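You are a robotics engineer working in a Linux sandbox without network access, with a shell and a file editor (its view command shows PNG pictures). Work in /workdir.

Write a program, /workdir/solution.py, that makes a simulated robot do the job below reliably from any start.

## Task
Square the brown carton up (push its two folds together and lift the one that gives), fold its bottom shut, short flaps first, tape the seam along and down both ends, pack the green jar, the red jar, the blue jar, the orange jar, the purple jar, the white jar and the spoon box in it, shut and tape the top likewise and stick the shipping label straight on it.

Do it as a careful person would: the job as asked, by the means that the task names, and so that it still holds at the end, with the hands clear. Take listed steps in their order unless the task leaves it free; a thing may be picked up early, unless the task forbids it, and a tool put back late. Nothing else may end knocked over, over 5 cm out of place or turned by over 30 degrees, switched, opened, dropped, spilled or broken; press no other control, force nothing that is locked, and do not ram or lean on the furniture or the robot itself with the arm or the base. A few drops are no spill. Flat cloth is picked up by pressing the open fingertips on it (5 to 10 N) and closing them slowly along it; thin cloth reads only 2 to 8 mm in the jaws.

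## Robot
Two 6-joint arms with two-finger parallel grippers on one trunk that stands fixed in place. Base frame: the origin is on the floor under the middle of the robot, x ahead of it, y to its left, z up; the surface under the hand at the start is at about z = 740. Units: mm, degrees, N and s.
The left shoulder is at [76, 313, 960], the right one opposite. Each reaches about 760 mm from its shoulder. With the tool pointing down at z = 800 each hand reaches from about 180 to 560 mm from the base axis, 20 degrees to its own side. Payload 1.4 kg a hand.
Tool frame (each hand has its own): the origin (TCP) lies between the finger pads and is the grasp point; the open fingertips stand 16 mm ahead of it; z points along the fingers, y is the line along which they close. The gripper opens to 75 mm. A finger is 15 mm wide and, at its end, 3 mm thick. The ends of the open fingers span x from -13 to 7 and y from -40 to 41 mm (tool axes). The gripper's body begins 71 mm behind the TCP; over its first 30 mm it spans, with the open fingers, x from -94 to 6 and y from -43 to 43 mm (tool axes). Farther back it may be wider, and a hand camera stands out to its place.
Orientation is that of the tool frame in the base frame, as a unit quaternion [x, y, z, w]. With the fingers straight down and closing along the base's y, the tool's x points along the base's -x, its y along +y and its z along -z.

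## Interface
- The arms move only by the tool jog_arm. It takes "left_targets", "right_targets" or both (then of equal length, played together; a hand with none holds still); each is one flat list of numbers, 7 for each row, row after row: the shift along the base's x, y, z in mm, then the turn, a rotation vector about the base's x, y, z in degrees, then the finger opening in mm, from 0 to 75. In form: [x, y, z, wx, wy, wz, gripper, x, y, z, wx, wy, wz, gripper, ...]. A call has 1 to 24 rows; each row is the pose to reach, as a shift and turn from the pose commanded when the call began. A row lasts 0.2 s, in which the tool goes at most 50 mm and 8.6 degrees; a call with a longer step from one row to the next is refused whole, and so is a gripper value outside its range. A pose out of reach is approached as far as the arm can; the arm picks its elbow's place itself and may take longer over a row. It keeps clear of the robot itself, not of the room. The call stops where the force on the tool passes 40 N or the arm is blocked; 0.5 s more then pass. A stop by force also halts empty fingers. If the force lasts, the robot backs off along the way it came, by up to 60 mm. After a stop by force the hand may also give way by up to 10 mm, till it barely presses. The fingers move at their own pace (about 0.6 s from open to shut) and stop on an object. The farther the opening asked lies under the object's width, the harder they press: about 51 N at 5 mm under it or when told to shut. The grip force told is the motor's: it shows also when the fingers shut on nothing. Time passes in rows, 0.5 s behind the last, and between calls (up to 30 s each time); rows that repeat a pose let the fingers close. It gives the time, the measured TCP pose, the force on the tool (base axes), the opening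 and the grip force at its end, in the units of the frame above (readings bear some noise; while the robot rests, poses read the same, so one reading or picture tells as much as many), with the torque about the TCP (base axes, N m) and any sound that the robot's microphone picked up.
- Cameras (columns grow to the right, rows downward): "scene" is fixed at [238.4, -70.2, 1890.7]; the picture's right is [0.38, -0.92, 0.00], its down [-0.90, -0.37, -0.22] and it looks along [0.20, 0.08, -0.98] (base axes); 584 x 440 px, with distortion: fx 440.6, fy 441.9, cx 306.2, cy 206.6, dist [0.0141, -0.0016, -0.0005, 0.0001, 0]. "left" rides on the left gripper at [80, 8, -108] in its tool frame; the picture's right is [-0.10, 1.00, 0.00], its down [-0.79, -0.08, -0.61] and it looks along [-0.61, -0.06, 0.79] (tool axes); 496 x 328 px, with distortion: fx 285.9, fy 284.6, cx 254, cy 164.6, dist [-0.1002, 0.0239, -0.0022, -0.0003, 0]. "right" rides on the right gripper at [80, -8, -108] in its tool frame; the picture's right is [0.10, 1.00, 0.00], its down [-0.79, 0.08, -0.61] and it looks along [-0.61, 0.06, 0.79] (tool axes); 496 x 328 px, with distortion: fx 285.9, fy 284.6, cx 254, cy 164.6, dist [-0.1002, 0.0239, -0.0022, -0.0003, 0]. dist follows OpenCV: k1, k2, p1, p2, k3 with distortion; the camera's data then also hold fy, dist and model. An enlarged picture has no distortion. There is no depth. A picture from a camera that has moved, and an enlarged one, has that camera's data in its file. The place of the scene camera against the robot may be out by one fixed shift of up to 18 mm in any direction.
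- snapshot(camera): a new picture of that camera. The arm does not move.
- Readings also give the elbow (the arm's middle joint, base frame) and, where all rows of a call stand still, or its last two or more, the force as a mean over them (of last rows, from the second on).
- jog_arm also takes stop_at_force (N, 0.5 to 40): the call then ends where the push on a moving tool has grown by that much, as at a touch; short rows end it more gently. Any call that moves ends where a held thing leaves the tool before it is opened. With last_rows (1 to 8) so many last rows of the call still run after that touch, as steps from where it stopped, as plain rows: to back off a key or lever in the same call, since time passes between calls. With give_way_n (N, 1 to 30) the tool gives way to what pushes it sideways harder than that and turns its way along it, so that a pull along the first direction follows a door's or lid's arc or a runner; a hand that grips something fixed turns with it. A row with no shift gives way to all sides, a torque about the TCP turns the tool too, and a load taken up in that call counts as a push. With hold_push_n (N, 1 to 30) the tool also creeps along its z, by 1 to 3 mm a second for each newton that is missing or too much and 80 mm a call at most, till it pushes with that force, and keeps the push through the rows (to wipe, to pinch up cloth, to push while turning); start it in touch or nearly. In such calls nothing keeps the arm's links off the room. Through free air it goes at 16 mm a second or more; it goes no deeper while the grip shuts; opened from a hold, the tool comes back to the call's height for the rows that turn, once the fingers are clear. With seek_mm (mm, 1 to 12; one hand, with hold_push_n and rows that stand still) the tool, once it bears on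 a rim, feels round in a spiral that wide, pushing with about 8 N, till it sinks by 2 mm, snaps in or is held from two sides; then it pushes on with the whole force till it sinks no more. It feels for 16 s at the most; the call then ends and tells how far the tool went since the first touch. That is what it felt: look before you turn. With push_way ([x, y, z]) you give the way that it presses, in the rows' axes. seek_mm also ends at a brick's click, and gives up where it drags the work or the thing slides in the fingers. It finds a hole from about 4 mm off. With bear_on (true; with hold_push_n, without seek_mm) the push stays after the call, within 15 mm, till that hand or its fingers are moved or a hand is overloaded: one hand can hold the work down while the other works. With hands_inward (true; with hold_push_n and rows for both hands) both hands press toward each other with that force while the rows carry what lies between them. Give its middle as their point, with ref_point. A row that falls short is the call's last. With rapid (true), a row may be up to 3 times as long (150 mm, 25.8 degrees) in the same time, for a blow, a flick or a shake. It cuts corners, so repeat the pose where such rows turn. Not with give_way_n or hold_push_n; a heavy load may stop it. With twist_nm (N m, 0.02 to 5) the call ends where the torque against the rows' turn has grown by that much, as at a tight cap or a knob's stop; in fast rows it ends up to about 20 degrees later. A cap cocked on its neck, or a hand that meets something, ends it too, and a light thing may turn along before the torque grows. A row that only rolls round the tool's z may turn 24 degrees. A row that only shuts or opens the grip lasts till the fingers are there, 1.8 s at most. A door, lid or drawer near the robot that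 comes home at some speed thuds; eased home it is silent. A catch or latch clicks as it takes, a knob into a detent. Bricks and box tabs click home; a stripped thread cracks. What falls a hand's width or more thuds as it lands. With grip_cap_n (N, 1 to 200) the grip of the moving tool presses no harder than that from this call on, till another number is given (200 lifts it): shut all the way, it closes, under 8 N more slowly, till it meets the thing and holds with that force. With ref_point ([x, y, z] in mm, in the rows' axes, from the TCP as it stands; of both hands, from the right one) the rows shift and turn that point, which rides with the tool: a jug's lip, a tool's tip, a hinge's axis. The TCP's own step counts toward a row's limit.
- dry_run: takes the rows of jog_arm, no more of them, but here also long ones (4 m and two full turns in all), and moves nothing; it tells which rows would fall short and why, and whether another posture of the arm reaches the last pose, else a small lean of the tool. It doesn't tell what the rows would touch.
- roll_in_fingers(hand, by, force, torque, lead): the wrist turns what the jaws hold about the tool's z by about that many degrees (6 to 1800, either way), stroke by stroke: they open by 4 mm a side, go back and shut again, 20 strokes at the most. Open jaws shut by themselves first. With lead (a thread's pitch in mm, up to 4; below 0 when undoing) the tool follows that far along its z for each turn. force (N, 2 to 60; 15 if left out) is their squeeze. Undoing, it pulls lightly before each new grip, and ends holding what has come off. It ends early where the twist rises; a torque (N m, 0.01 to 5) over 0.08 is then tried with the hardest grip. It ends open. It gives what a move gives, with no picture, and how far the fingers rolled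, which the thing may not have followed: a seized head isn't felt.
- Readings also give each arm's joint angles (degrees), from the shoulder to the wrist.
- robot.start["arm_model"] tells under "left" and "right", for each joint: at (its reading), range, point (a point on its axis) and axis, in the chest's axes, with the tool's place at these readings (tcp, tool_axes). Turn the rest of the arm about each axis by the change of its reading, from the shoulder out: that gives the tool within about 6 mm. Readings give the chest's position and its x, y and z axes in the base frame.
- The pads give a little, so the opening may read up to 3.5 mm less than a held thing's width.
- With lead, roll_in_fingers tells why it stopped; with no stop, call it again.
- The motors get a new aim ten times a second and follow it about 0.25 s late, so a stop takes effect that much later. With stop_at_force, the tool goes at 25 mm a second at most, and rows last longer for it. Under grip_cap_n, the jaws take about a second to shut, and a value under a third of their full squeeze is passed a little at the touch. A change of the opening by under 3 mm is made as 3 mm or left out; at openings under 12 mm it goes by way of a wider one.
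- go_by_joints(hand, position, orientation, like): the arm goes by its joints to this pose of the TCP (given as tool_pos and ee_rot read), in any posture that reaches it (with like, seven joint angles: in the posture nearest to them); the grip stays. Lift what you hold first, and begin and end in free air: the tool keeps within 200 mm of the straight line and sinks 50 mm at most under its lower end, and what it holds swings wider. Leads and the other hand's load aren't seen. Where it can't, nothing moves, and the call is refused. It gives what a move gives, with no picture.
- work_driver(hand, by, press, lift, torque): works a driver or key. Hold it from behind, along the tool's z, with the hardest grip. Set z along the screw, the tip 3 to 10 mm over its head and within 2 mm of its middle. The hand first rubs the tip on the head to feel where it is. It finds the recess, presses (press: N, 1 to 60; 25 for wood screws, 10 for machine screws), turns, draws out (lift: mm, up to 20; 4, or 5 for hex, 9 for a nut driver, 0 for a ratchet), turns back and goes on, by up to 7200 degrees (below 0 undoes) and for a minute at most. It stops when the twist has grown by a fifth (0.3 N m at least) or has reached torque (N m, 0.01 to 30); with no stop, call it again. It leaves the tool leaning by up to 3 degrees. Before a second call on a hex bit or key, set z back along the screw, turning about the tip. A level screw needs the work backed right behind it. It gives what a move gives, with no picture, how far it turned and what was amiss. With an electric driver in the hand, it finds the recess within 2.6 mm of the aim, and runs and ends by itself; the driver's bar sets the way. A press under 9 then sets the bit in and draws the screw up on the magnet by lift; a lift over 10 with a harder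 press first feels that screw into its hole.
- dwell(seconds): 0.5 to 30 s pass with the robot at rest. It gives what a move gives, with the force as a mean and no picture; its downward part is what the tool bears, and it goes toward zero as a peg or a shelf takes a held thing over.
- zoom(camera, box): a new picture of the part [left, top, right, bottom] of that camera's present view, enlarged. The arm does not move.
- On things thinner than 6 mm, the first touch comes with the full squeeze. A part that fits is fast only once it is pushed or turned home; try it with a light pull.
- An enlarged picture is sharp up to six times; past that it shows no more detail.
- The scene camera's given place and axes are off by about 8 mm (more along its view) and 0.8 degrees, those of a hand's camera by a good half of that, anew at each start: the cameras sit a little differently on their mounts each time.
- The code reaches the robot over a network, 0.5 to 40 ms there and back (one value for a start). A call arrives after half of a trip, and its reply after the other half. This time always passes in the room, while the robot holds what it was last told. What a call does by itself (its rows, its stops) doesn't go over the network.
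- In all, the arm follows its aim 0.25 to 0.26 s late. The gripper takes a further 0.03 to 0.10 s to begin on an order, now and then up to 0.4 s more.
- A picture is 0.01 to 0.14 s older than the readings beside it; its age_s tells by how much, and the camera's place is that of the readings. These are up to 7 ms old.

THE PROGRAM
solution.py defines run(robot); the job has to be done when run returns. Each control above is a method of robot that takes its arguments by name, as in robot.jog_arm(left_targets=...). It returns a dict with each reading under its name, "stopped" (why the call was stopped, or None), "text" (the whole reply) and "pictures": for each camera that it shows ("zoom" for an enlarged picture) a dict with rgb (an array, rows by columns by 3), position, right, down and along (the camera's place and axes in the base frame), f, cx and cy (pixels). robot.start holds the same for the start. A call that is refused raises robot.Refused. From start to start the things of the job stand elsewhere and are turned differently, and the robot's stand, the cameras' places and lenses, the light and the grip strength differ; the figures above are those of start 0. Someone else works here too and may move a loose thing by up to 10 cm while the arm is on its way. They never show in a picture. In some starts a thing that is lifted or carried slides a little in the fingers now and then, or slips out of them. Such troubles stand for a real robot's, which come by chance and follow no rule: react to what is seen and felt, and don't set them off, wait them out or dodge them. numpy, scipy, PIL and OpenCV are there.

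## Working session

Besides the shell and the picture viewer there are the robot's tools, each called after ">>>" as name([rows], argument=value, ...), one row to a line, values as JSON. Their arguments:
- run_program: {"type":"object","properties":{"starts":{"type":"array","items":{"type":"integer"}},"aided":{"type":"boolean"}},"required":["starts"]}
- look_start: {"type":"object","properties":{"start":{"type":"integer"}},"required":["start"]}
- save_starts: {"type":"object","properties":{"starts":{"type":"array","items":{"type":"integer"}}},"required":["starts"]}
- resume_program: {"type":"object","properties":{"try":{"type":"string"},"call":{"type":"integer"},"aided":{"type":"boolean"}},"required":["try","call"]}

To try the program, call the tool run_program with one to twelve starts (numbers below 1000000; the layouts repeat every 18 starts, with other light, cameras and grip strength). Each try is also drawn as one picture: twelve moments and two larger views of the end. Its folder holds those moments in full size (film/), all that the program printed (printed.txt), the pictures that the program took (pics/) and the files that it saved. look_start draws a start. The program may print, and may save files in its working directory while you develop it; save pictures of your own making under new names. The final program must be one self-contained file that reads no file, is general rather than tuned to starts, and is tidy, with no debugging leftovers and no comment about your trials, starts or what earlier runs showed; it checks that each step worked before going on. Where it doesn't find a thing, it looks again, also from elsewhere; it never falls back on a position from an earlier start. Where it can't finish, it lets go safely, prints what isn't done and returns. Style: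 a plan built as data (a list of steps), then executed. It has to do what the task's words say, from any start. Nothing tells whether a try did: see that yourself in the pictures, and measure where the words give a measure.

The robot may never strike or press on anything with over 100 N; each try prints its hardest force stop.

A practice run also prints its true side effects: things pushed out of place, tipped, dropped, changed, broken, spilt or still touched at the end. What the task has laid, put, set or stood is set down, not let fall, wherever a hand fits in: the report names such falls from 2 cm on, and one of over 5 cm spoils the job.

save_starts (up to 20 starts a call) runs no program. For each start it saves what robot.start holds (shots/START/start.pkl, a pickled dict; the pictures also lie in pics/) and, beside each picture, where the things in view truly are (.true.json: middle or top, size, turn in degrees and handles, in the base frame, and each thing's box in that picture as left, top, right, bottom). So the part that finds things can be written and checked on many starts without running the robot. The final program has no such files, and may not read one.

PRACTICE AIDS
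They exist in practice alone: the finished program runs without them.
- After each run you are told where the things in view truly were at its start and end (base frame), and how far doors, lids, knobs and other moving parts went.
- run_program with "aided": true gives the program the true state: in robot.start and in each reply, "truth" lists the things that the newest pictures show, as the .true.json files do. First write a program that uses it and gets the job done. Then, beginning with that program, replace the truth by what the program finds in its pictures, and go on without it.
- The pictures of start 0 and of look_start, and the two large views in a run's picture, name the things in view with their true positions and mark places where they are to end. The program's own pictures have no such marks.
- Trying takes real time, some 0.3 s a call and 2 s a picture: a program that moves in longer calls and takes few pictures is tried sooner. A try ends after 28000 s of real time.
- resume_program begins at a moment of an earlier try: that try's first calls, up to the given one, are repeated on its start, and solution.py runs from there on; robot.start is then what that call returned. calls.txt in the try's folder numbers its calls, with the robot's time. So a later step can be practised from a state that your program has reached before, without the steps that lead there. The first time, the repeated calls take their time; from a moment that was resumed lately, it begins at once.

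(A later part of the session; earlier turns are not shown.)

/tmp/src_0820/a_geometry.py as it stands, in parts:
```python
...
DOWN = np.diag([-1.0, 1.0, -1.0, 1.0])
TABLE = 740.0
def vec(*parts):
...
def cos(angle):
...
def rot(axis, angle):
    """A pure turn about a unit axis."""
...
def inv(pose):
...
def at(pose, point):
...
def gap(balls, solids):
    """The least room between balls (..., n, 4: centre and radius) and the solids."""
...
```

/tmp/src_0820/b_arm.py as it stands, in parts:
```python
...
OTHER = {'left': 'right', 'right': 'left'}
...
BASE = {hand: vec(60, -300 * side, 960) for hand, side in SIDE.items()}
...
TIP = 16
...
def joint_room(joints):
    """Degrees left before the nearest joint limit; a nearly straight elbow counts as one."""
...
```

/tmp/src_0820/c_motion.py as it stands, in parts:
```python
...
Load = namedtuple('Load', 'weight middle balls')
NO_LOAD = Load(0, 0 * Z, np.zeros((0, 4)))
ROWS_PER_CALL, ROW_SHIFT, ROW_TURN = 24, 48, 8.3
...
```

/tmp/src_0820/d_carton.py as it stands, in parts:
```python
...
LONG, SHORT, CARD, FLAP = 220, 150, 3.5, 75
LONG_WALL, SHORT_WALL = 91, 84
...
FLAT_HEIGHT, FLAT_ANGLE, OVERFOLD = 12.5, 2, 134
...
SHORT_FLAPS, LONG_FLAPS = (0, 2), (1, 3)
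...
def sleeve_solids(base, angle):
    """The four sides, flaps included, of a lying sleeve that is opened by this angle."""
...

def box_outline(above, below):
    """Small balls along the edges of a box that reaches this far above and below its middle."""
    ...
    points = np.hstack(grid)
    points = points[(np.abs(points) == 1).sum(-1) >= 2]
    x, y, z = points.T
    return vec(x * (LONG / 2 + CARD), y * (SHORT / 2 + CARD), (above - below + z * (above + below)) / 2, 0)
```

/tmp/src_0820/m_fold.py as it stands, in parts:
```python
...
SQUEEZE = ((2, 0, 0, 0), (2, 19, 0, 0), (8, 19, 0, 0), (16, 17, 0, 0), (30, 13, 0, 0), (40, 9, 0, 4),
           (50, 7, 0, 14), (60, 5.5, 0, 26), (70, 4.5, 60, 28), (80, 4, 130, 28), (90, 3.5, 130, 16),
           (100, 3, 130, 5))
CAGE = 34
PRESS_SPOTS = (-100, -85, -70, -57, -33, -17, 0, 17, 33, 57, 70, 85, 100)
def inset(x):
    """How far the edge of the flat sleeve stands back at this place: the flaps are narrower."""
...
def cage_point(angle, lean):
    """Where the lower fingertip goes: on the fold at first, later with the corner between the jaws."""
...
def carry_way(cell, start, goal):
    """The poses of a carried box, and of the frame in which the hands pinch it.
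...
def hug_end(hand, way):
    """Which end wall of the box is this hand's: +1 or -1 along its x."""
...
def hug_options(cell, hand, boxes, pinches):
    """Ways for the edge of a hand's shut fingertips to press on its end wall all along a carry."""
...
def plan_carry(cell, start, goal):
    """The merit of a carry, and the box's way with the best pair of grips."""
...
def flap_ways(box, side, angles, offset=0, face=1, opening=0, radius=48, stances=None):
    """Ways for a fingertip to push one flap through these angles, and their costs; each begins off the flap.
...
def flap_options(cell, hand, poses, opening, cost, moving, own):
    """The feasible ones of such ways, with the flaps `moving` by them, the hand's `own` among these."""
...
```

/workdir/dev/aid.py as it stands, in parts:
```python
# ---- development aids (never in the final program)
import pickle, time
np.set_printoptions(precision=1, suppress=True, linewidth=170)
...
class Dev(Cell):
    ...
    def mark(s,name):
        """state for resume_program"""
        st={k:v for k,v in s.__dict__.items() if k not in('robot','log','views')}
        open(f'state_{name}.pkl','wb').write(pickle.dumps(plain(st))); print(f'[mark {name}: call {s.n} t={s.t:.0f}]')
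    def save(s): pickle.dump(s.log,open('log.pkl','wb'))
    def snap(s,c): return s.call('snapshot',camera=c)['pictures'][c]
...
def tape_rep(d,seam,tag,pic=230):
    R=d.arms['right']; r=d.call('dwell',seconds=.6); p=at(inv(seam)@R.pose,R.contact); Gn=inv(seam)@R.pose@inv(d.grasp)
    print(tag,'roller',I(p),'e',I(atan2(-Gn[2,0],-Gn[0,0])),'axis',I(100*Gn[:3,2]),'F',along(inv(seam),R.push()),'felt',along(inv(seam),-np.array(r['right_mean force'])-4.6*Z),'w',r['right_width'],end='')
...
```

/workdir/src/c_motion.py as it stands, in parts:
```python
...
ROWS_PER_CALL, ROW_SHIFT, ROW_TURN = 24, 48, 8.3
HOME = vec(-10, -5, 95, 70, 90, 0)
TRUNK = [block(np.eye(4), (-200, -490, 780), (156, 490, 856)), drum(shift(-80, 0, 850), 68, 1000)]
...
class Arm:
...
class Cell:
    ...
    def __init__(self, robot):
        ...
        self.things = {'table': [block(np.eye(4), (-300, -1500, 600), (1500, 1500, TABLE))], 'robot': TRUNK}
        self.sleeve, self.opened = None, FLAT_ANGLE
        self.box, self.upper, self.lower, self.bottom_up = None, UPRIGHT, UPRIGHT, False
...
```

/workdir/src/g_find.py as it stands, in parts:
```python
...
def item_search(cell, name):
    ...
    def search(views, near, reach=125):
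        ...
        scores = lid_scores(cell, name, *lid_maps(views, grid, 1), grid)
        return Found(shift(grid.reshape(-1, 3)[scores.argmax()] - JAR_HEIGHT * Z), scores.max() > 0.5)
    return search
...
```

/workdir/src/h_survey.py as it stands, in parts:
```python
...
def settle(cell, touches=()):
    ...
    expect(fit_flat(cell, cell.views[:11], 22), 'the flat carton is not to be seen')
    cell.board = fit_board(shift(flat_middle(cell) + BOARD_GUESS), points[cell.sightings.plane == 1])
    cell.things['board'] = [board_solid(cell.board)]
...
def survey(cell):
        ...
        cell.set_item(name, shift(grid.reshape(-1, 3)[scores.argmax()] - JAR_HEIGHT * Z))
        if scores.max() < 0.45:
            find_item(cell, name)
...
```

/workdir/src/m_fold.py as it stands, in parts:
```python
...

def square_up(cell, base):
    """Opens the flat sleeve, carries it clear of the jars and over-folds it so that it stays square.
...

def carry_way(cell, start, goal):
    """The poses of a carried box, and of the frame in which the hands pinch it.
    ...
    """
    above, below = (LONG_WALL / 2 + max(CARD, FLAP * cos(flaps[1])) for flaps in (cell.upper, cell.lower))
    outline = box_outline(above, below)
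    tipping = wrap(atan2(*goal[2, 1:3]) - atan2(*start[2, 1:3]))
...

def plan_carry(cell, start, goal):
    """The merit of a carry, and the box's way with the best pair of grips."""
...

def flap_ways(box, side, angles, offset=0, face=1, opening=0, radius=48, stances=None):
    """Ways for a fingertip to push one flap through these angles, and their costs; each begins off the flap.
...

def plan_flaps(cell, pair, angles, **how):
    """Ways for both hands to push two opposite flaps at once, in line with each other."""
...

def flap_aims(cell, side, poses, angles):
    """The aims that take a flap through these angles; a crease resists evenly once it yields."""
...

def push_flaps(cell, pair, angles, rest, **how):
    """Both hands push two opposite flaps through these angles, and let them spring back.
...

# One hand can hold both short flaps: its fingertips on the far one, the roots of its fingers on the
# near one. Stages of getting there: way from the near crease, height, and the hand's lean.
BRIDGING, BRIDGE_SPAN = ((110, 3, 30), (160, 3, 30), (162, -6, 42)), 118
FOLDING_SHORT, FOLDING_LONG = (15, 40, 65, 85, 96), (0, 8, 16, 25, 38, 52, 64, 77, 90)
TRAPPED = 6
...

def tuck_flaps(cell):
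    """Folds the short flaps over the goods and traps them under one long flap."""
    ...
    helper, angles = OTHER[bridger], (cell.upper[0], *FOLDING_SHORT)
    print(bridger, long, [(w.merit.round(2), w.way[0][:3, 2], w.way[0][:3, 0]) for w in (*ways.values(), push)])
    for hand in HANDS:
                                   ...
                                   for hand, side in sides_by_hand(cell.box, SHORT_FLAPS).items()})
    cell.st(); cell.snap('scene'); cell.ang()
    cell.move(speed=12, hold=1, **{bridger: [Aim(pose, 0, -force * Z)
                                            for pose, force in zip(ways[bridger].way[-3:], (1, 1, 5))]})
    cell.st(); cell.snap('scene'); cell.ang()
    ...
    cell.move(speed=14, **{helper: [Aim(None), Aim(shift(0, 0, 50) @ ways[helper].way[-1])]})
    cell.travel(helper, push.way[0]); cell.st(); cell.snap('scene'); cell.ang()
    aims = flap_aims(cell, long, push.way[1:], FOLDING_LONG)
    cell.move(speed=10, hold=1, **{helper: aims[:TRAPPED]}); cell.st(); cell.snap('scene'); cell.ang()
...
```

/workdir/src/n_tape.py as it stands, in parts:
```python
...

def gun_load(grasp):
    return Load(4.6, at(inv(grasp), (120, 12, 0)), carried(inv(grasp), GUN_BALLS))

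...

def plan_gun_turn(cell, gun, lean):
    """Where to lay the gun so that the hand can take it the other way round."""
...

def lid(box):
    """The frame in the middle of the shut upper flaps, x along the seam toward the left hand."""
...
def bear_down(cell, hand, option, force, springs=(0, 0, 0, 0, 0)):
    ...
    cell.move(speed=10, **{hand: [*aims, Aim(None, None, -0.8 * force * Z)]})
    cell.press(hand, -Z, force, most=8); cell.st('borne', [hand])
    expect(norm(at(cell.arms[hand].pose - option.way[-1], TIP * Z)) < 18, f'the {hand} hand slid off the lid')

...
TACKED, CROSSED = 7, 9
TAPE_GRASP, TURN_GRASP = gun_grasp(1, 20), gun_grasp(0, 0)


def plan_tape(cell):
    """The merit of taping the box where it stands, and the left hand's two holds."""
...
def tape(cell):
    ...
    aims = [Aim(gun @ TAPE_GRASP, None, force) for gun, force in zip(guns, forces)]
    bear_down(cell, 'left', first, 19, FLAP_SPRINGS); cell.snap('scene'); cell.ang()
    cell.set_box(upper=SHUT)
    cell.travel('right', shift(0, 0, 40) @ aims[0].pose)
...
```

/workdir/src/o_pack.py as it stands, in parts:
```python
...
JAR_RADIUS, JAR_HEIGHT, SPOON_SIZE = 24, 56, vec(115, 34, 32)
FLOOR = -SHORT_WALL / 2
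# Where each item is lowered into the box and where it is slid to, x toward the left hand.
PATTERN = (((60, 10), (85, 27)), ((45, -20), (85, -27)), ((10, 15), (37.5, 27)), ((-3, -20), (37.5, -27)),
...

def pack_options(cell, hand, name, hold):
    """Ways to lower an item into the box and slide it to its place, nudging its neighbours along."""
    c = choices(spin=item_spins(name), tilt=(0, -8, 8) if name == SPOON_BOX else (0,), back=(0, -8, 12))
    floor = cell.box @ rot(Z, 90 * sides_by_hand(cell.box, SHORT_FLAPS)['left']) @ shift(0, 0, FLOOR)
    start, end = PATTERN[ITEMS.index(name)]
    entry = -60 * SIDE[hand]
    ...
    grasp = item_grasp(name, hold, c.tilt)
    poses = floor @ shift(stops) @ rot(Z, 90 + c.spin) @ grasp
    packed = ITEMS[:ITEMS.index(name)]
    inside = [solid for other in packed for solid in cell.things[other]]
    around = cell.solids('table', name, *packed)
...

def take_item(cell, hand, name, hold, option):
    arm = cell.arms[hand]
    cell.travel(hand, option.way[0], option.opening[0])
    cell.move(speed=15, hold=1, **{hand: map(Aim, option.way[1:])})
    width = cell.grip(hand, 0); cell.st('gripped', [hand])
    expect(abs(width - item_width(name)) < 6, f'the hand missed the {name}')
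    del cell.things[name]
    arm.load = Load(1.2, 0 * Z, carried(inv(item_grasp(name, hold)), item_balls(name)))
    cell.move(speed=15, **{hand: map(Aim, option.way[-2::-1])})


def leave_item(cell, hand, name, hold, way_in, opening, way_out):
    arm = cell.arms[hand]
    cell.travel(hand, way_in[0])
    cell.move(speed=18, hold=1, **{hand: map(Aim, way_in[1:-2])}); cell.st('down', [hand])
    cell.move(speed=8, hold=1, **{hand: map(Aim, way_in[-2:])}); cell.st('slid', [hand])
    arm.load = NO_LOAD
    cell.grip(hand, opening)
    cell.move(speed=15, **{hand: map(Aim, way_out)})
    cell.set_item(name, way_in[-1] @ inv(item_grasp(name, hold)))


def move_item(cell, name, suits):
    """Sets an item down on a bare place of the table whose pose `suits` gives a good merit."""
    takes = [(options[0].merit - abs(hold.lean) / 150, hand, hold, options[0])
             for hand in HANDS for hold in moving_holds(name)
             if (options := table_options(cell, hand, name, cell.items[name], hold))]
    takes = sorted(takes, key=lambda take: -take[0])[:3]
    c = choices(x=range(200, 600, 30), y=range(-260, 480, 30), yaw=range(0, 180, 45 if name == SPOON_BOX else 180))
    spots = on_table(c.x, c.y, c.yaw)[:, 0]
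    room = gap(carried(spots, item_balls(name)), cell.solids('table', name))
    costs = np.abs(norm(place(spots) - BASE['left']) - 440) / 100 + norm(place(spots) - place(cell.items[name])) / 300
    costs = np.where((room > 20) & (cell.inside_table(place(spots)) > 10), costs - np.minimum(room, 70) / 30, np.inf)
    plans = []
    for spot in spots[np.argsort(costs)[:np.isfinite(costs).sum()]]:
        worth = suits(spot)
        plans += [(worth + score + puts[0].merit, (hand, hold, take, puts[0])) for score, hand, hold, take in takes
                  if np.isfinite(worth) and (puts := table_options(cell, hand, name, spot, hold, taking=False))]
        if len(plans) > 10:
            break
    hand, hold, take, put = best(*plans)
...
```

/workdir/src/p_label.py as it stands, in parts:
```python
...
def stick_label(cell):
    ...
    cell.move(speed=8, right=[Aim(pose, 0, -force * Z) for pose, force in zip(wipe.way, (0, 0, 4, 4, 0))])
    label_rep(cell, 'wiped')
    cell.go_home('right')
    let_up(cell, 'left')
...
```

```bash
cd /workdir; python3 - <<'E'
import re
def sub(f,a,b):
    s=open(f).read(); assert a in s,(f,a); open(f,'w').write(s.replace(a,b,1))
def between(f,a,b,new):
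    s=open(f).read(); i=s.index(a); j=s.index(b,i) if b else len(s); open(f,'w').write(s[:i]+new+s[j:])
sub('src/g_find.py',"scores.max() > 0.5)","scores.max() > 0.62)")
sub('src/h_survey.py',"scores.max() < 0.45","scores.max() < 0.5")
sub('src/d_carton.py',"""    \"\"\"Small balls along the edges of a box that reaches this far above and below its middle.\"\"\"""","""    \"\"\"Points, as balls, all over a box that reaches this far above and below its middle.\"\"\"""")
sub('src/d_carton.py',"""    points = points[(np.abs(points) == 1).sum(-1) >= 2]
    x, y, z = points.T
""","""    x, y, z = points[(np.abs(points) == 1).any(-1)].T
""")
sub('src/d_carton.py','def box_outline(above, below):','''def extent(flaps):
    """How far one end of the box, with its flaps at these angles, reaches from the middle."""
    return LONG_WALL / 2 + max(CARD, FLAP * cos(flaps[1]), FLAP * cos(flaps[3]))


def box_outline(above, below):''')
f='src/m_fold.py'
between(f,'def square_up','def carry_way','''Squaring = namedtuple('Squaring', 'left left_contact right over rest')
CAGE_CONTACT = vec(-3, -CAGE / 2, TIP)


def plan_square(cell):
    """Ways for both hands to open the sleeve from where it stands and to over-fold it."""
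    base, angle, (_, _, slide, lift) = cell.sleeve, *(stages := np.array(SQUEEZE, float).T)[:1], stages
    angle = np.maximum(angle, cell.opened)
    slide = slide * np.clip(at(inv(cell.flat), place(base))[1] / slide[-1] + 1, 0, 1)
    bases = base @ shift(0, -slide - LONG / 2, 0) @ rot(X, atan2(lift, LONG)) @ shift(0, LONG / 2, 0)
    rest, early = base @ shift(0, -slide[-1], 0), np.clip((60 - angle) / 30, 0, 1)

    c = choices(x=PRESS_SPOTS, lean=(24, 30), late=(36, 48), out=(0, 14), spin=(0, 25, 50))
    lean = c.lean + (c.late - c.lean) * np.clip((angle - 55) / 35, 0, 1)
    attitude = rot(X, -lean) @ rot(Y, -c.out) @ rot(Z, c.spin) @ DOWN
    tip_corners = vec(np.array([-5, -5, 6, 6]), np.array([-3, 3, -3, 3]), TIP)
    tips = along(attitude[:, :1], tip_corners)
    lead = np.exp(-tips[..., 1:2]) / np.exp(-tips[..., 1:2]).sum(1, keepdims=True)
    contact = (lead * tip_corners).sum(1, keepdims=True)
    height = np.maximum(2.8, 0.7 + along(attitude[:, :1], contact)[..., 2] - tips[..., 2].min(1, keepdims=True))
    lefts = shift(at(bases, vec(c.x, LONG / 2 - inset(c.x) * early, height)) - place(base)) @ base
    lefts = cell.options('left', lefts @ attitude @ shift(-contact), 0, np.abs(c.x + 10) / 150 + (height - 2.8) / 3,
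                         without=['carton'], touched=sleeve_solids(bases, angle))
    if not lefts:
        return -np.inf, None
    left, left_x = lefts[0], c.x[lefts[0].number, 0]

    c = choices(x=PRESS_SPOTS, lean=(16, 22), out=(0, 8, 16))
    attitude = rot(X, c.lean) @ rot(Y, -c.out) @ DOWN @ shift(-CAGE_CONTACT)
    rights = bases @ shift(cage_point(angle, c.lean) + vec(c.x, inset(c.x) * early, 0)) @ attitude
    overs = rest @ shift(cage_point(vec(100, 110, 120, 128, OVERFOLD), c.lean) + vec(c.x, 0, 0)) @ attitude
    joint, free = cell.room('right', rights, CAGE, without=['carton'])
    joint = np.minimum(joint, joint_room(cell.arms['right'].joints_for(overs)).min(-1))
    cost = np.abs(c.x - left_x) / 150 + np.abs(c.x + 10) / 300 + c.out / 100
    score, n = top(zip(merit(joint, free) - cost.ravel(), itertools.count()))
    return weakest(left.merit, score), Squaring(left.way, contact[left.number, 0], rights[n], overs[n], rest)


def square_up(cell):
    """Opens the flat sleeve, carries it clear of the goods and over-folds it so that it stays square."""
    left, right, base = cell.arms['left'], cell.arms['right'], cell.sleeve
    ways = best(plan_square(cell))
    left.contact, right.contact = ways.left_contact, CAGE_CONTACT
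    line = unit(at(ways.left, left.contact) - at(ways.right, right.contact)) * np.array(SQUEEZE)[:, 1:2]
    flat = cell.opened < 15

    def stand(away, up=(0, 0)):
        return {'left': Aim(shift(along(base, away * Y) + up[0] * Z) @ ways.left[0], 0),
                'right': Aim(shift(along(base, -away * Y) + up[1] * Z) @ ways.right[0], CAGE)}

    def squeeze(*stages, up=(0, 0)):
        cell.move(speed=14, hold=1,
                  left=[Aim(shift(up[0] * Z) @ ways.left[k], 0, -line[k]) for k in stages],
                  right=[Aim(shift(up[1] * Z) @ ways.right[k], CAGE, line[k]) for k in stages])
        cell.st(f'squeezed{stages}'); cell.ang()  #dbg
        return norm(at(left.pose, left.contact) - at(right.pose, right.contact))

    for hand, aim in stand(6 if flat else 20, (70, 70)).items():
        cell.travel(hand, aim.pose, aim.opening)
    for up in ((0, 0), (-0.5, -1.5), (0, 1.5), (1.5, 0), (1.5, 3), (0, -3)):
        cell.move(speed=18, hold=1, **stand(6 if flat else 20, up))
        cell.move(hold=1, **stand(-1.5, up))
        if not flat:
            break
        if 'FAKE' in globals(): break  #dbg
        if squeeze(1, up=up) - squeeze(2, 3, 4, up=up) > 5:
            break
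        squeeze(3, 2, 1, 0, up=up)
    else:
        raise Trouble('the sleeve did not open')
    cell.set_sleeve(base, 30)
    for stages in ((5, 6, 7), (8, 9), (10, 11)):
        squeeze(*stages)
    cell.set_sleeve(ways.rest, 90)
    cell.move(hold=1, right=Aim(None, CAGE, line[-1] - 3 * Z))
    cell.move(left=[Aim(shift(along(base, step)) @ ways.left[-1]) for step in ((0, 25, 30), (0, 100, 130))])
    cell.move(speed=14, right=[Aim(pose, CAGE, -Z) for pose in ways.over[1:]])
    cell.press('right', -Z, 7)
    cell.call('dwell', seconds=4)
    cell.st('over'); cell.ang()  #dbg
    cell.move(speed=14, right=[Aim(shift(0, 0, 3) @ pose) for pose in (*ways.over[-2::-1], ways.right[-2])]
              + [Aim(shift(along(base, (0, -25, 45))) @ ways.right[-2])])
    left.contact = right.contact = TIP * Z
    cell.go_home(*HANDS)


''')
sub(f,"    base, angle, (_, _, slide, lift) = cell.sleeve, *(stages := np.array(SQUEEZE, float).T)[:1], stages\n    angle = np.maximum(angle, cell.opened)\n",
 "    angle, _, slide, lift = np.array(SQUEEZE, float).T\n    base, angle = cell.sleeve, np.maximum(angle, cell.opened)\n")
sub(f,"def carry_way(cell, start, goal):","def carry_way(cell, goal):")
sub(f,"    above, below = (LONG_WALL / 2 + max(CARD, FLAP * cos(flaps[1])) for flaps in (cell.upper, cell.lower))\n","    start, above, below = cell.box, extent(cell.upper), extent(cell.lower)\n")
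between(f,'def plan_carry','def flap_ways','''def plan_carry(cell, goal):
    """The merit of a carry, and the box's way with the best pair of grips."""
    boxes, pinches = carry_way(cell, goal)
    swept = carried(boxes, box_outline(extent(cell.upper), extent(cell.lower)))
    room = gap(swept, cell.solids('table', 'carton'))
    if (room[2:] < min(8, room[0] - 2)).any():
        return -np.inf, None
    score, grips = cell.pair(*(hug_options(cell, hand, boxes, pinches) for hand in HANDS))
    return score - max(0, 1 - room[2:].min() / 25), (boxes, grips)


def carry(cell, goal):
    """Takes the box between the fingertips of both hands to another pose on the table."""
    way, grips = best(plan_carry(cell, goal))
    print('carry', I(place(goal)), I(heading(goal)), [grips[h].merit.round(2) for h in HANDS])  #dbg
    for hand in HANDS:
        cell.travel(hand, grips[hand].way[0], 0)
    squeeze = 9 if cell.packed else 7
    aims = {hand: [Aim(pose, 0, -squeeze * hug_end(hand, way) * along(box, X))
                   for pose, box in zip(grips[hand].way[1:], way)] for hand in HANDS}
    cell.move(speed=12, **{hand: [Aim(aims[hand][0].pose), aims[hand][0]] for hand in HANDS})
    for part in (slice(1, 3), slice(3, 6), slice(6, None)):
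        cell.move(speed=18, hold=1, **{hand: aims[hand][part] for hand in HANDS})
        cell.st('carried'); cell.snap('scene'); cell.ang()  #dbg
    cell.move(speed=15, **{hand: [Aim(pose) for pose in grips[hand].way[-2:]] for hand in HANDS})
    cell.set_box(goal)
    cell.go_home(*HANDS)


''')
between(f,'def plan_flaps','def flap_aims','''Fold = namedtuple('Fold', 'pair angles rest face opening radius')
OVERFOLD_SHORT = Fold(SHORT_FLAPS, (0, 15, 30, 50, 70, 90, 110, 130, 145, 160), 88, 1, 62, 46)
SHUT_LONG = Fold(LONG_FLAPS, (0, 8, 16, 25, 38, 52, 64, 77, 90), 51, 1, 0, 62)
SPREAD_SHORT = Fold(SHORT_FLAPS, (0, -15, -35, -55, -75, -95), -50, -1, 0, 55)
RAISE_SHORT = Fold(SHORT_FLAPS, (-54, -35, -15, 5, 22, 40), 6, 1, 0, 55)


def plan_flaps(cell, fold):
    """Ways for both hands to push two opposite flaps at once, in line with each other."""
    moving, plans = {side: np.array([fold.angles[0], *fold.angles]) for side in fold.pair}, []
    for offset in (0, -35, 35):
        options = {}
        for hand, side in sides_by_hand(cell.box, fold.pair).items():
            poses, cost = flap_ways(cell.box, side, fold.angles, offset if side < 2 else -offset,
                                    fold.face, fold.opening, fold.radius)
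            options[hand] = flap_options(cell, hand, poses, fold.opening, cost, moving, [side])
        score, ways = cell.pair(**options)
        plans.append((score - abs(offset) / 300, ways))
        if score > GOOD:
            break
    return top(plans)


''')
between(f,'def push_flaps','# One hand can hold','''def push_flaps(cell, fold):
    """Both hands push two opposite flaps and let them spring back; tells how far each hand stayed short.

    A flap that is well ahead of the other goes first and is held down, to keep the box in place.
    """
    sides, ways = sides_by_hand(cell.box, fold.pair), best(plan_flaps(cell, fold))
    print('flaps', [ways[h].merit.round(2) for h in HANDS])  #dbg
    for hand in HANDS:
        cell.travel(hand, ways[hand].way[0], fold.opening)
    aims = {hand: flap_aims(cell, sides[hand], ways[hand].way[1:], fold.angles) for hand in HANDS}
    for hand in HANDS:
        if cell.upper[sides[hand]] > cell.upper[sides[OTHER[hand]]] + 30:
            cell.move(speed=14, **{hand: [*aims.pop(hand), Aim(None, None, -10 * Z)]})
            cell.st('anchor'); cell.snap('scene'); cell.ang()  #dbg
    cell.move(speed=12, hold=6, **aims)
    cell.st('pushed'); cell.snap('scene'); cell.ang()  #dbg
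    short = [norm(at(cell.arms[hand].pose - ways[hand].way[-1], TIP * Z)) for hand in HANDS]
    back = [k + 1 for k, angle in enumerate(fold.angles) if fold.face * (angle - fold.rest) > -15][::-1]
    cell.move(speed=14, **{hand: [*map(Aim, ways[hand].way[back]), Aim(shift(0, 0, 60) @ ways[hand].way[back[-1]])]
                           for hand in HANDS})
    cell.set_box(upper=[fold.rest if side in fold.pair else angle for side, angle in enumerate(cell.upper)])
    cell.go_home(*HANDS)
    return short


''')
sub(f,"FOLDING_SHORT, FOLDING_LONG = (15, 40, 65, 85, 96), (0, 8, 16, 25, 38, 52, 64, 77, 90)","FOLDING_SHORT, FOLDING_LONG = (15, 40, 65, 85, 96), SHUT_LONG.angles")
s=open(f).read()
i=s.index('def tuck_flaps'); head,t=s[:i],s[i:]
t=t.replace("    print(bridger, long, [(w.merit.round(2), w.way[0][:3, 2], w.way[0][:3, 0]) for w in (*ways.values(), push)])","    print('tuck', bridger, long, [w.merit.round(2) for w in (*ways.values(), push)])  #dbg")
t=t.replace("\n    cell.st(); cell.snap('scene'); cell.ang()\n","\n    cell.st(); cell.snap('scene'); cell.ang()  #dbg\n").replace("); cell.st(); cell.snap('scene'); cell.ang()\n",")\n    cell.st(); cell.snap('scene'); cell.ang()  #dbg\n").replace("    cell.snap('scene'); cell.ang()\n","")
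t=t.rstrip()+"\n    cell.go_home(helper)\n\n\n"
open(f,'w').write(head+t)
sub('src/c_motion.py',"HOME = vec(","GOOD, FAIR = 1.6, 1.0\nHOME = vec(")
sub('src/c_motion.py',"self.sleeve, self.opened = None, FLAT_ANGLE","self.flat, self.sleeve, self.opened = None, None, FLAT_ANGLE")
sub('src/h_survey.py',"    cell.board = fit_board(shift(","    cell.flat = cell.sleeve\n    cell.board = fit_board(shift(")

f='src/n_tape.py'
sub(f,"return Load(4.6, ","return Load('gun', grasp, 4.6, ")
between(f,'def plan_gun_turn','def lid(box)','''def gun_access(cell, gun, grasp):
    """The merit of taking or laying the gun at this pose with this grasp."""
    room = gap(carried(gun, GUN_BALLS), cell.solids('table', 'gun'))
    joint, free = cell.room('right', gun_lifts(gun @ grasp)[None], 50, without=['gun'])
    return float(merit(joint[0], min(free[0], 2 * room)))


def plan_gun_turn(cell):
    """Where to lay the gun so that the hand can take it both ways round."""
    c = choices(turn=range(30, 100, 10), x=range(-90, 91, 30), y=range(-120, 61, 20))
    spots = cell.gun_home @ shift(c.x, c.y, 0) @ rot(Z, c.turn)
    room = gap(carried(spots[:, 0], GUN_BALLS), cell.solids('table', 'gun'))
    overhang = np.maximum(0, 50 - cell.inside_table(at(spots[:, 0], (128.7, 28.3, 0))))
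    cost = 1 - np.clip(room / 30, 0, 1) + overhang / 20 + (np.hypot(c.x, c.y + 120) / 500 + c.turn / 400).ravel()
    ways = np.concatenate([gun_lifts(spots @ grasp) for grasp in (TURN_GRASP, TAPE_GRASP)], 1)
    return top((option.merit, spots[option.number, 0]) for option in
               cell.options('right', ways, 50, np.where(room > 8, cost, np.inf), without=['gun']))


def take_gun(cell, grasp):
    arm = cell.arms['right']
    cell.travel('right', gun_lifts(cell.gun @ grasp)[0], 50)
    found = gun_search(cell)([take_view(cell, 'right')], cell.gun, 0)
    print('gun check', found.sure, I(place(found.pose) - place(cell.gun)))  #dbg
    expect(found.sure and norm(place(found.pose) - place(cell.gun)) < 10, 'the tape gun is no longer where it was')
    above, _, down = gun_lifts(cell.gun @ grasp)
    cell.move(speed=15, hold=1, right=Aim(down))
    expect(abs(cell.grip('right', 0) - HANDLE_WIDTH) < 5, 'the hand missed the tape gun')
    del cell.things['gun']
    arm.load = gun_load(grasp)
    cell.move(speed=12, right=[Aim(down), Aim(above)])


def lay_gun(cell, gun):
    arm = cell.arms['right']
    above, _, down = gun_lifts(gun @ arm.load.grasp)
    cell.travel('right', above)
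    cell.move(speed=10, right=[Aim(shift(0, 0, 8) @ down), Aim(down)])
    arm.load = NO_LOAD
    cell.move(hold=1, right=Aim(down))
    cell.grip('right', 50)
    cell.move(speed=20, right=Aim(above))
    cell.set_gun(gun)


''')
sub(f,"TAPE_GRASP, TURN_GRASP = gun_grasp(1, 20), gun_grasp(0, 0)\n","")
sub(f,"def gun_load","TAPE_GRASP, TURN_GRASP = gun_grasp(1, 20), gun_grasp(0, 0)\n\n\ndef gun_load")
s=open(f).read()
s=s.replace("; cell.st('borne', [hand])\n","\n    cell.st('borne', [hand])  #dbg\n").replace("; cell.snap('scene'); cell.ang()\n","\n    cell.snap('scene'); cell.ang()  #dbg\n")
s=re.sub(r"; (tape_rep\(.*\))\n",r"\n    \1  #dbg\n",s)
s=re.sub(r"    print\(\[\(o.merit.*\n","    print('tape', [o.merit.round(2) for o in (first, second)])  #dbg\n",s)
open(f,'w').write(s.rstrip()+"\n\n\n")

f='src/p_label.py'
s=open(f).read()
s=re.sub(r"; (label_rep\(.*\))\n",r"\n    \1  #dbg\n",s).replace("    label_rep(cell, 'wiped')\n","    label_rep(cell, 'wiped')  #dbg\n")
s=re.sub(r"    print\(lay.merit.*\n","    print('label', lay.merit, wipe.merit, hold.merit)  #dbg\n",s)
s=s.replace("Load(0, 0 * Z,","Load('label', None, 0, 0 * Z,")
open(f,'w').write(s.rstrip()+"\n\n\n")

f='src/o_pack.py'
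between(f,'def take_item',None,'''def take_item(cell, hand, name, hold, option):
    """Picks an item up, after a last look at it from just above."""
    arm, way = cell.arms[hand], option.way
    cell.travel(hand, way[0], option.opening[0])
    if hold.lean < 35:
        found = item_search(cell, name)([take_view(cell, hand)], cell.items[name], 12)
        off = place(found.pose) - place(cell.items[name])
        print('item check', found.sure, off)  #dbg
        expect(found.sure and norm(off) < 8, f'the {name} is no longer where it was')
        way = shift(off / 2) @ way
    cell.move(speed=15, hold=1, **{hand: map(Aim, way[1:])})
    width = cell.grip(hand, 0)
    cell.st('gripped', [hand])  #dbg
    expect(abs(width - item_width(name)) < 6, f'the hand missed the {name}')
    del cell.things[name]
    grasp = inv(cell.items[name]) @ option.way[-1]
    arm.load = Load(name, grasp, 1.2, 0 * Z, carried(inv(grasp), item_balls(name)))
    cell.move(speed=15, **{hand: map(Aim, way[-2::-1])})


def leave_item(cell, hand, hold, way_in, opening, way_out):
    arm, name = cell.arms[hand], cell.arms[hand].load.name
    cell.travel(hand, way_in[0])
    cell.move(speed=18, hold=1, **{hand: map(Aim, way_in[1:-2])})
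    cell.st('down', [hand])  #dbg
    cell.move(speed=8, hold=1, **{hand: map(Aim, way_in[-2:])})
    cell.st('slid', [hand])  #dbg
    expect(abs(arm.width - item_width(name)) < 6, f'the {name} slipped out of the hand')
    arm.load = NO_LOAD
    cell.grip(hand, opening)
    cell.set_item(name, way_in[-1] @ inv(item_grasp(name, hold)))
    cell.move(speed=15, **{hand: map(Aim, way_out)})


def bare_spots(cell, name):
    """Places of the table for an item, away from the work and near the left hand, the best first."""
    c = choices(x=range(180, 660, 25), y=range(-300, 600, 25), yaw=range(0, 180, 45 if name == SPOON_BOX else 180))
    spots = on_table(c.x, c.y, c.yaw)[:, 0]
    room = gap(carried(spots, item_balls(name)), cell.solids('table', name))
    costs = (np.abs(norm((place(spots) - BASE['left'])[:, :2]) - 340) / 120 - np.minimum(room, 60) / 25
             + np.maximum(0, 330 - norm(place(spots) - WORK)) / 70)
    usable = (room > 20) & (cell.inside_table(place(spots)) > 15)
    return spots[usable][np.argsort(costs[usable])]


def move_item(cell, name, suits):
    """Sets an item down on a bare place of the table whose pose `suits`."""
    takes = [(options[0].merit - abs(hold.lean) / 150, hand, hold, options[0])
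             for hand in HANDS for hold in moving_holds(name)
             if (options := table_options(cell, hand, name, cell.items[name], hold))]
    expect(takes, f'the {name} is out of reach')
    takes = sorted(takes, key=lambda take: -take[0])[:3]
    spots, plans = bare_spots(cell, name), []
    while len(spots) and len(plans) < 3 and top(plans)[0] < GOOD:
        score, plan = top((weakest(score, puts[0].merit), (hand, hold, take, puts[0])) for score, hand, hold, take in takes
                          if (puts := table_options(cell, hand, name, spots[0], hold, taking=False)))
        if plan and suits(spots[0]):
            plans.append((score, plan))
        spots = spots[norm(place(spots) - place(spots[0])) + np.abs(heading(spots) - heading(spots[0])) > 40]
    hand, hold, take, put = best(*plans)
    print('move', name, hand, hold, take.merit.round(2), put.merit.round(2), I(place(put.way[-1])))  #dbg
    take_item(cell, hand, name, hold, take)
    leave_item(cell, hand, hold, put.way, put.opening[0], put.way[-2::-1])
    cell.go_home(hand)
    find_item(cell, name)


def packing_ways(cell, name):
    """The best few ways into the box for an item: hand, hold and option."""
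    puts = [(hand, hold, options[0]) for hand in HANDS for hold in packing_holds(name)
            if (options := pack_options(cell, hand, name, hold))]
    return sorted(puts, key=lambda put: -put[2].merit)[:6]


def plan_pick(cell, name, pose, puts):
    """The best way to take an item from this pose so that it can go in by one of the ways `puts`."""
    return top((weakest(put.merit, takes[0].merit), (hand, hold, takes[0], put)) for hand, hold, put in puts
               if (takes := table_options(cell, hand, name, pose, hold)))


def pack_item(cell, name):
    """Puts an item in its place in the box, first setting it nearer if need be."""
    puts = packing_ways(cell, name)
    expect(puts, f'there is no room in the carton for the {name}')
    wanted = min(FAIR, puts[0][2].merit - 0.3)
    if plan_pick(cell, name, cell.items[name], puts)[0] < wanted:
        move_item(cell, name, lambda pose: plan_pick(cell, name, pose, puts)[0] > wanted)
    hand, hold, take, put = best(plan_pick(cell, name, cell.items[name], puts))
    print('pack', name, hand, hold, take.merit.round(2), put.merit.round(2))  #dbg
    take_item(cell, hand, name, hold, take)
    leave_item(cell, hand, hold, put.way[:5], item_width(name) + 5, put.way[5:])
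    cell.packed.append(name)
    cell.go_home(hand)


''')
sub(f,"""def pack_options(cell""",'''def floor(box):
    """The frame in the middle of the box's floor, x toward the left hand."""
    return box @ rot(Z, 90 * sides_by_hand(box, SHORT_FLAPS)['left']) @ shift(0, 0, FLOOR)


def packed_pose(box, name):
    return floor(box) @ shift(*PATTERN[ITEMS.index(name)][1], 0) @ rot(Z, 90)


def pack_options(cell''')
sub(f,"    floor = cell.box @ rot(Z, 90 * sides_by_hand(cell.box, SHORT_FLAPS)['left']) @ shift(0, 0, FLOOR)\n","")
sub(f,"poses = floor @ shift(stops)","poses = floor(cell.box) @ shift(stops)")
sub(f,"inside = [solid for other in packed for solid in cell.things[other]]","inside = [solid for other in packed for solid in item_solids(other, packed_pose(cell.box, other))]")
sub(f,"FLOOR = -SHORT_WALL / 2\n","FLOOR, WORK = -SHORT_WALL / 2, vec(410, -20, TABLE)\n")
sub(f,"""    cell.set_item(name, way_in[-1] @ inv(item_grasp(name, hold)))
""","""    cell.set_item(name, way_in[-1] @ inv(item_grasp(name, hold)))
""")
sub(f,"    cell.packed.append(name)\n","    cell.packed.append(name)\n    del cell.things[name]\n")
E
cat > src/q_steps.py <<'E'
# ---------------------------------------------------------------------------------------------
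# Making room. What a step needs is told by a function that gives its merit in a supposed cell.
# ---------------------------------------------------------------------------------------------

Stand = namedtuple('Stand', 'x y yaw suits')


def loose(cell):
    """The goods that still stand on the table, the nearest to the work first."""
    return sorted(set(ITEMS) - set(cell.packed), key=lambda name: norm(place(cell.items[name]) - WORK))


def make_room(cell, suits):
    """Sets those goods aside that stand in the way of a step."""
    away = loose(cell)
    wanted = min(FAIR, suits(cell.supposed(away)) - 0.3)
    expect(np.isfinite(wanted), 'there is no room for the hands')
    if suits(cell) >= wanted:
        return
    for name in away[::-1]:
        if suits(cell.supposed(set(away) - {name})) >= wanted:
            away.remove(name)

    def harmless(pose):
        then = cell.supposed(away)
        then.set_item(name, pose)
        return suits(then) >= wanted

    while away:
        name = away.pop()
        find_item(cell, name)
        move_item(cell, name, harmless)


def box_spots(cell, stand, tipping):
    """Free poses for the box, tipped by this angle, and their costs: the nearest to the wished stand first."""
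    attitude = rot(X, tipping) @ rot(Z, -heading(cell.box)) @ shift(-place(cell.box)) @ cell.box
    outline = carried(attitude, box_outline(extent(cell.upper), extent(cell.lower)))
    c = choices(x=range(300, 541, 20), y=range(-160, 161, 20), yaw=stand.yaw + np.arange(-24, 25, 8))
    spots = on_table(c.x, c.y, c.yaw)[:, 0] @ shift(0, 0, -outline[:, 2].min())
    balls = carried(spots, outline[::2])
    room = gap(balls, cell.solids('table', 'carton'))
    costs = norm(vec(c.x - stand.x, c.y - stand.y, 4 * (c.yaw - stand.yaw)))[:, 0] / 400 + np.maximum(0, 0.6 - room / 80)
    order = [n for n in np.argsort(costs) if room[n] > 12 and cell.inside_table(balls[n]).min() > -45]
    return spots[order] @ attitude, costs[order]


def move_merit(cell, stand, spot):
    score = stand.suits(cell.supposed(box=spot))
    return weakest(score, plan_carry(cell, spot)[0]) if np.isfinite(score) else score


def plan_stand(cell, stand, tipping):
    """The best pose found for the box, among some that differ well from each other."""
    (spots, costs), plans = box_spots(cell, stand, tipping), []
    while len(spots) and len(plans) < 24 and top(plans)[0] < GOOD - len(plans) / 20:
        plans.append((move_merit(cell, stand, spots[0]) - costs[0] / 2, spots[0]))
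        other = norm(place(spots) - place(spots[0])) + 3 * norm(turn_between(spots, spots[0])) > 45
        spots, costs = spots[other], costs[other]
    return top(plans)


def stand_box(cell, stand, tipping=0):
    """Has the box stand, tipped by this angle, where a step can be done; moves goods aside if need be."""
    here = -np.inf if tipping else stand.suits(cell)
    if here > GOOD - 0.2:
        return
    score, spot = top([(here + 0.2, None), plan_stand(cell, stand, tipping)])
    if score < FAIR and loose(cell):
        bare = cell.supposed(loose(cell))
        better, spot = top([(score + 0.3, spot), plan_stand(bare, stand, tipping)])
        if better > score + 0.3:
            make_room(cell, lambda then: move_merit(then, stand, spot))
            score = better
    print('stand', round(here, 2), round(score, 2))  #dbg
    expect(np.isfinite(score), 'there is no room for the carton')
    if spot is not None:
        carry(cell, spot)
        find_box(cell)


def tipping_merit(cell):
    """The merit of tipping the box over where it stands."""
    spots, _ = box_spots(cell, Stand(*place(cell.box)[:2], 90, None), 90)
    return plan_carry(cell, spots[0])[0] if len(spots) else -np.inf


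def bottom_merit(cell):
    return weakest(plan_flaps(cell, OVERFOLD_SHORT)[0], plan_flaps(cell.supposed(upper=(90, 0, 90, 0)), SHUT_LONG)[0])


def packing_merit(cell):
    spread = cell.supposed(upper=(-50, 0, -50, 0))
    puts = [top((put.merit, None) for _, _, put in packing_ways(spread, name))[0] for name in ITEMS[1::2] + ITEMS[-1:]]
    return weakest(*puts, plan_flaps(cell, SPREAD_SHORT)[0], plan_flaps(spread, RAISE_SHORT)[0])


FOR_TIPPING = Stand(400, 0, 90, tipping_merit)
FOR_FOLDING = Stand(400, -10, 98, bottom_merit)
FOR_TAPING = Stand(430, -60, 133, lambda cell: plan_tape(cell)[0])
FOR_PACKING = Stand(400, 0, 98, packing_merit)
FOR_TUCKING = Stand(410, -30, 110, lambda cell: plan_tuck(cell)[0])
FOR_LABELLING = Stand(420, -20, 110, lambda cell: plan_label(cell)[0])


# ---------------------------------------------------------------------------------------------
# The steps. Each ends with a look that shows whether it worked, and can be taken up again.
# ---------------------------------------------------------------------------------------------

def square(cell):
    find_sleeve(cell)
    if cell.opened < 80:
        make_room(cell, lambda then: plan_square(then)[0])
        square_up(cell)
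        find_sleeve(cell)
    expect(cell.opened > 80, 'the carton is not square')
    cell.set_box(cell.sleeve @ shift(0, 0, SHORT / 2 + CARD) @ rot(Z, 90) @ rot(X, 90))


def turn_up(cell, bottom, stand):
    """Tips the box over, away from the robot, until its bottom or its top is up."""
    while cell.box[2, 2] < 0.5 or cell.bottom_up != bottom:
        last = cell.box[2, 2] < 0.5
        if not np.isfinite(plan_stand(cell.supposed(loose(cell)), stand if last else FOR_TIPPING, 90)[0]):
            stand_box(cell, FOR_TIPPING)
        stand_box(cell, stand if last else FOR_TIPPING, 90)


def fold_flaps(cell, fold):
    short = push_flaps(cell, fold)
    seen = find_box(cell)
    print('short', I(short), 'seen', I(seen))  #dbg


def fold_bottom(cell):
    stand_box(cell, FOR_FOLDING)
    fold_flaps(cell, OVERFOLD_SHORT)
    fold_flaps(cell, SHUT_LONG)


def tape_seam(cell):
    stand_box(cell, FOR_TAPING)
    find_gun(cell)
    if gun_access(cell, cell.gun, TAPE_GRASP) < 0.3:
        spot = best(plan_gun_turn(cell))
        print('gun turn', plan_gun_turn(cell)[0], I(place(spot)), I(heading(spot)))  #dbg
        take_gun(cell, TURN_GRASP)
        lay_gun(cell, spot)
        find_gun(cell)
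    take_gun(cell, TAPE_GRASP)
    tape(cell)
    lay_gun(cell, cell.gun)
    cell.go_home('right')
    seen = find_box(cell)
    print('seen', I(seen))  #dbg
    expect(min(seen[side] for side in LONG_FLAPS) > 75, 'the tape does not hold the flaps shut')


def spread_top(cell):
    stand_box(cell, FOR_PACKING)
    fold_flaps(cell, SPREAD_SHORT)


def pack(cell, name):
    find_item(cell, name)
    pack_item(cell, name)
    find_box(cell)


def tuck_top(cell):
    stand_box(cell, FOR_TUCKING)
    tuck_flaps(cell)
    seen = find_box(cell)
    print('seen', I(seen))  #dbg
    fold_flaps(cell, SHUT_LONG)


def label_box(cell):
    stand_box(cell, FOR_LABELLING)
    find_label(cell)
    stick_label(cell)
    find_box(cell)


def return_gun(cell):
    stand_box(cell, FOR_TIPPING._replace(suits=lambda then: 1 + gun_access(then, cell.gun_home, TURN_GRASP)))
    find_gun(cell)
    take_gun(cell, TURN_GRASP)
    lay_gun(cell, cell.gun_home)
    find_gun(cell)
    expect(norm(place(cell.gun - cell.gun_home)) < 20, 'the tape gun is not back in its place')


E
cat > src/r_plan.py <<'E'
# ---------------------------------------------------------------------------------------------
# The plan, and carrying it out
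# ---------------------------------------------------------------------------------------------

Step = namedtuple('Step', 'name action arguments', defaults=((),))
PLAN = [
    Step('measure the arms against the carton and the board', calibrate),
    Step('find the things on the table', survey),
    Step('feel the height of the table', feel_table),
    Step('square the carton up', square),
    Step('stand it bottom up', turn_up, (True, FOR_FOLDING)),
    Step('fold the bottom shut', fold_bottom),
    Step('tape the bottom', tape_seam),
    Step('turn it right side up', turn_up, (False, FOR_PACKING)),
    Step('spread the short top flaps', spread_top),
    *(Step(f'pack the {name}', pack, (name,)) for name in ITEMS),
    Step('raise the short top flaps', fold_flaps, (RAISE_SHORT,)),
    Step('fold the top shut', tuck_top),
    Step('tape the top', tape_seam),
    Step('stick the label on', label_box),
    Step('put the tape gun back', return_gun),
]
TRIES = 3


def let_go(cell):
    """After trouble: sets down what the hands hold and takes them out of the way."""
    for hand, arm in cell.arms.items():
        arm.accept()
        arm.contact = TIP * Z
    for hand, arm in cell.arms.items():
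        cell.move(speed=12, **{hand: Aim(shift(0, 0, 30) @ arm.aim @ shift(0, 0, -15))})
    for hand, arm in cell.arms.items():
        if arm.load.name == 'gun':
            lay_gun(cell, cell.gun)
        arm.load = NO_LOAD
        cell.go_home(hand)


def attempt(cell, step):
    """Tries a step several times, and tells whether it worked."""
    for number in range(TRIES):
        try:
            if number and cell.box is not None:
                find_box(cell)
            step.action(cell, *step.arguments)
            return True
        except (Trouble, cell.robot.Refused) as trouble:
            print(f'{step.name}: {trouble}')
            cell.troubled()  #dbg
        try:
            let_go(cell)
        except (Trouble, cell.robot.Refused) as trouble:
            print(f'letting go: {trouble}')
    return False


def run(robot):
    cell = Cell(robot)
    for number, step in enumerate(PLAN):
        if not attempt(cell, step):
            print('Not done:', '; '.join(step.name for step in PLAN[number:]))
            return
    print('The carton is packed, taped and labelled.')
E
python3 - <<'E'
f='/workdir/dev/aid.py'; s=open(f).read()
s=s.replace("Gn=inv(seam)@R.pose@inv(d.grasp)","Gn=inv(seam)@R.pose@inv(TAPE_GRASP)")
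s=s.replace("    def save(s):","""    def troubled(s):
        import traceback; print('   at',' < '.join(f'{f.name}:{f.lineno}' for f in traceback.extract_tb(sys.exc_info()[2])[::-1]),f'[{s.n}]'); s.troubles=getattr(s,'troubles',[])+[str(sys.exc_info()[1])[:60]]; s.snap('scene'); s.ang()
    def save(s):""").replace("import pickle, time","import pickle, time, sys").replace("not in('robot','log','views')","not in('robot','log','views','sightings','on_carton')")
s+='''
def report(d,name,found,true):
    e=at(d.gauge,place(found))-true; print('   found',name,I(place(found)),I(heading(found)),'err',I(e),'' if name in d.fresh else '?')
def box_error(d):
    t=d.truth['brown carton']; B=d.gauge@d.box; c=at(inv(B),t['centre'])
    return f"err {I([c[0],abs(c[1])-76.75,c[2]])} yaw {wrap(heading(B)-t['yaw'],180):.1f}{'' if 'brown carton' in d.fresh else '?'}"
_find_box=find_box
def find_box(d):
    r=_find_box(d); print('   box',I(place(d.box)),I(heading(d.box)),box_error(d) if hasattr(d,'gauge') else '',I(r),end=''); d.ang(); return r
def go(d,first=0,last=99):
    t0=time.time(); k=first
    try:
        for k,step in list(enumerate(PLAN))[first:last]:
            print(f'== {k} {step.name} [call {d.n} t={d.t:.0f} real {time.time()-t0:.0f}]'); d.mark(str(k))
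            if not attempt(d,step): say('FAILED',k,step.name,getattr(d,'troubles',[])); return
            if k==2: print(compare_truth(d))
        d.mark(str(k+1)); say('done',getattr(d,'troubles',[]))
    except Exception:
        import traceback; print(traceback.format_exc()); say('CRASH',k,traceback.format_exc()[-200:])
    finally:
        if 'FAKE' not in globals(): save_views()
'''
s=s.replace("; print(f'[mark {name}: call {s.n} t={s.t:.0f}]')","")
open(f,'w').write(s)
E
echo 'def run(robot): go(Dev(robot),0,3)' > dev/x17.py; dev/b.sh dev/x17.py; cat > dev/t46.py <<'E'
# offline smoke test of scan
import sys; sys.path.insert(0,'/workdir'); import solution as S; from solution import *
run='058_start11'; V=load_views(f'runs/{run}/views.pkl'); st=unplain(pickle.load(open(f'runs/{run}/state_seen.pkl','rb')))
d=object.__new__(Dev); d.__dict__.update(st); S.take_views=lambda c,h,p:p
d.things={k:v for k,v in d.things.items() if k not in ITEMS and k!='clutter'}; d.things['unknown'] = [block(np.eye(4), (150, -1500, 700), (1500, 1500, TABLE + HIGHEST_THING + 10))]
near, right = footing(d, ['carton'])[0]; middle=flat_middle(d); d.table = np.array([(near, right), (place(d.board)[0] + 120, middle[1] + 540)]); print(d.table)
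region = on_table(*d.table.mean(0)); points = plane_grid(region, *np.diff(d.table, axis=0)[0] / 2, 30).reshape(-1, 3)
bare = gap(np.c_[points, 0 * points[:, 0]][:, None], d.solids('table', 'unknown')) > 15
t=time.time(); P=scan(d,V[0],points[bare]+56*Z,8); print(bare.sum(),time.time()-t)
for p in P: c=p@d.arms['left'].mount; print(I(place(c)),c[:3,2])
E
python3 dev/t46.py
```

```text
Traceback (most recent call last):
  File "/workdir/dev/t46.py", line 3, in <module>
    run='058_start11'; V=load_views(f'runs/{run}/views.pkl'); st=unplain(pickle.load(open(f'runs/{run}/state_seen.pkl','rb')))
                                                                 ~~~~~~~^^^^^^^^^^^^^^^^^^^^^^^^^^^^^^^^^^^^^^^^^^^^^^^^^^^^^^
  File "/workdir/solution.py", line 2475, in unplain
    return {k:unplain(v) for k,v in o.items()}
              ~~~~~~~^^^
  File "/workdir/solution.py", line 2475, in unplain
    return {k:unplain(v) for k,v in o.items()}
              ~~~~~~~^^^
  File "/workdir/solution.py", line 2474, in unplain
    if '@o' in o: x=object.__new__(globals()[o['@o']]); x.__dict__.update(unplain(o['v'])); return x
                                                                          ~~~~~~~^^^^^^^^
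  File "/workdir/solution.py", line 2475, in unplain
    return {k:unplain(v) for k,v in o.items()}
              ~~~~~~~^^^
  File "/workdir/solution.py", line 2473, in unplain
    if '@t' in o: return globals()[o['@t']](*[unplain(x) for x in o['v']])
                         ~~~~~~~~~~~~~~~~~~^^^^^^^^^^^^^^^^^^^^^^^^^^^^^^^
TypeError: Load.__new__() missing 2 required positional arguments: 'middle' and 'balls'
```

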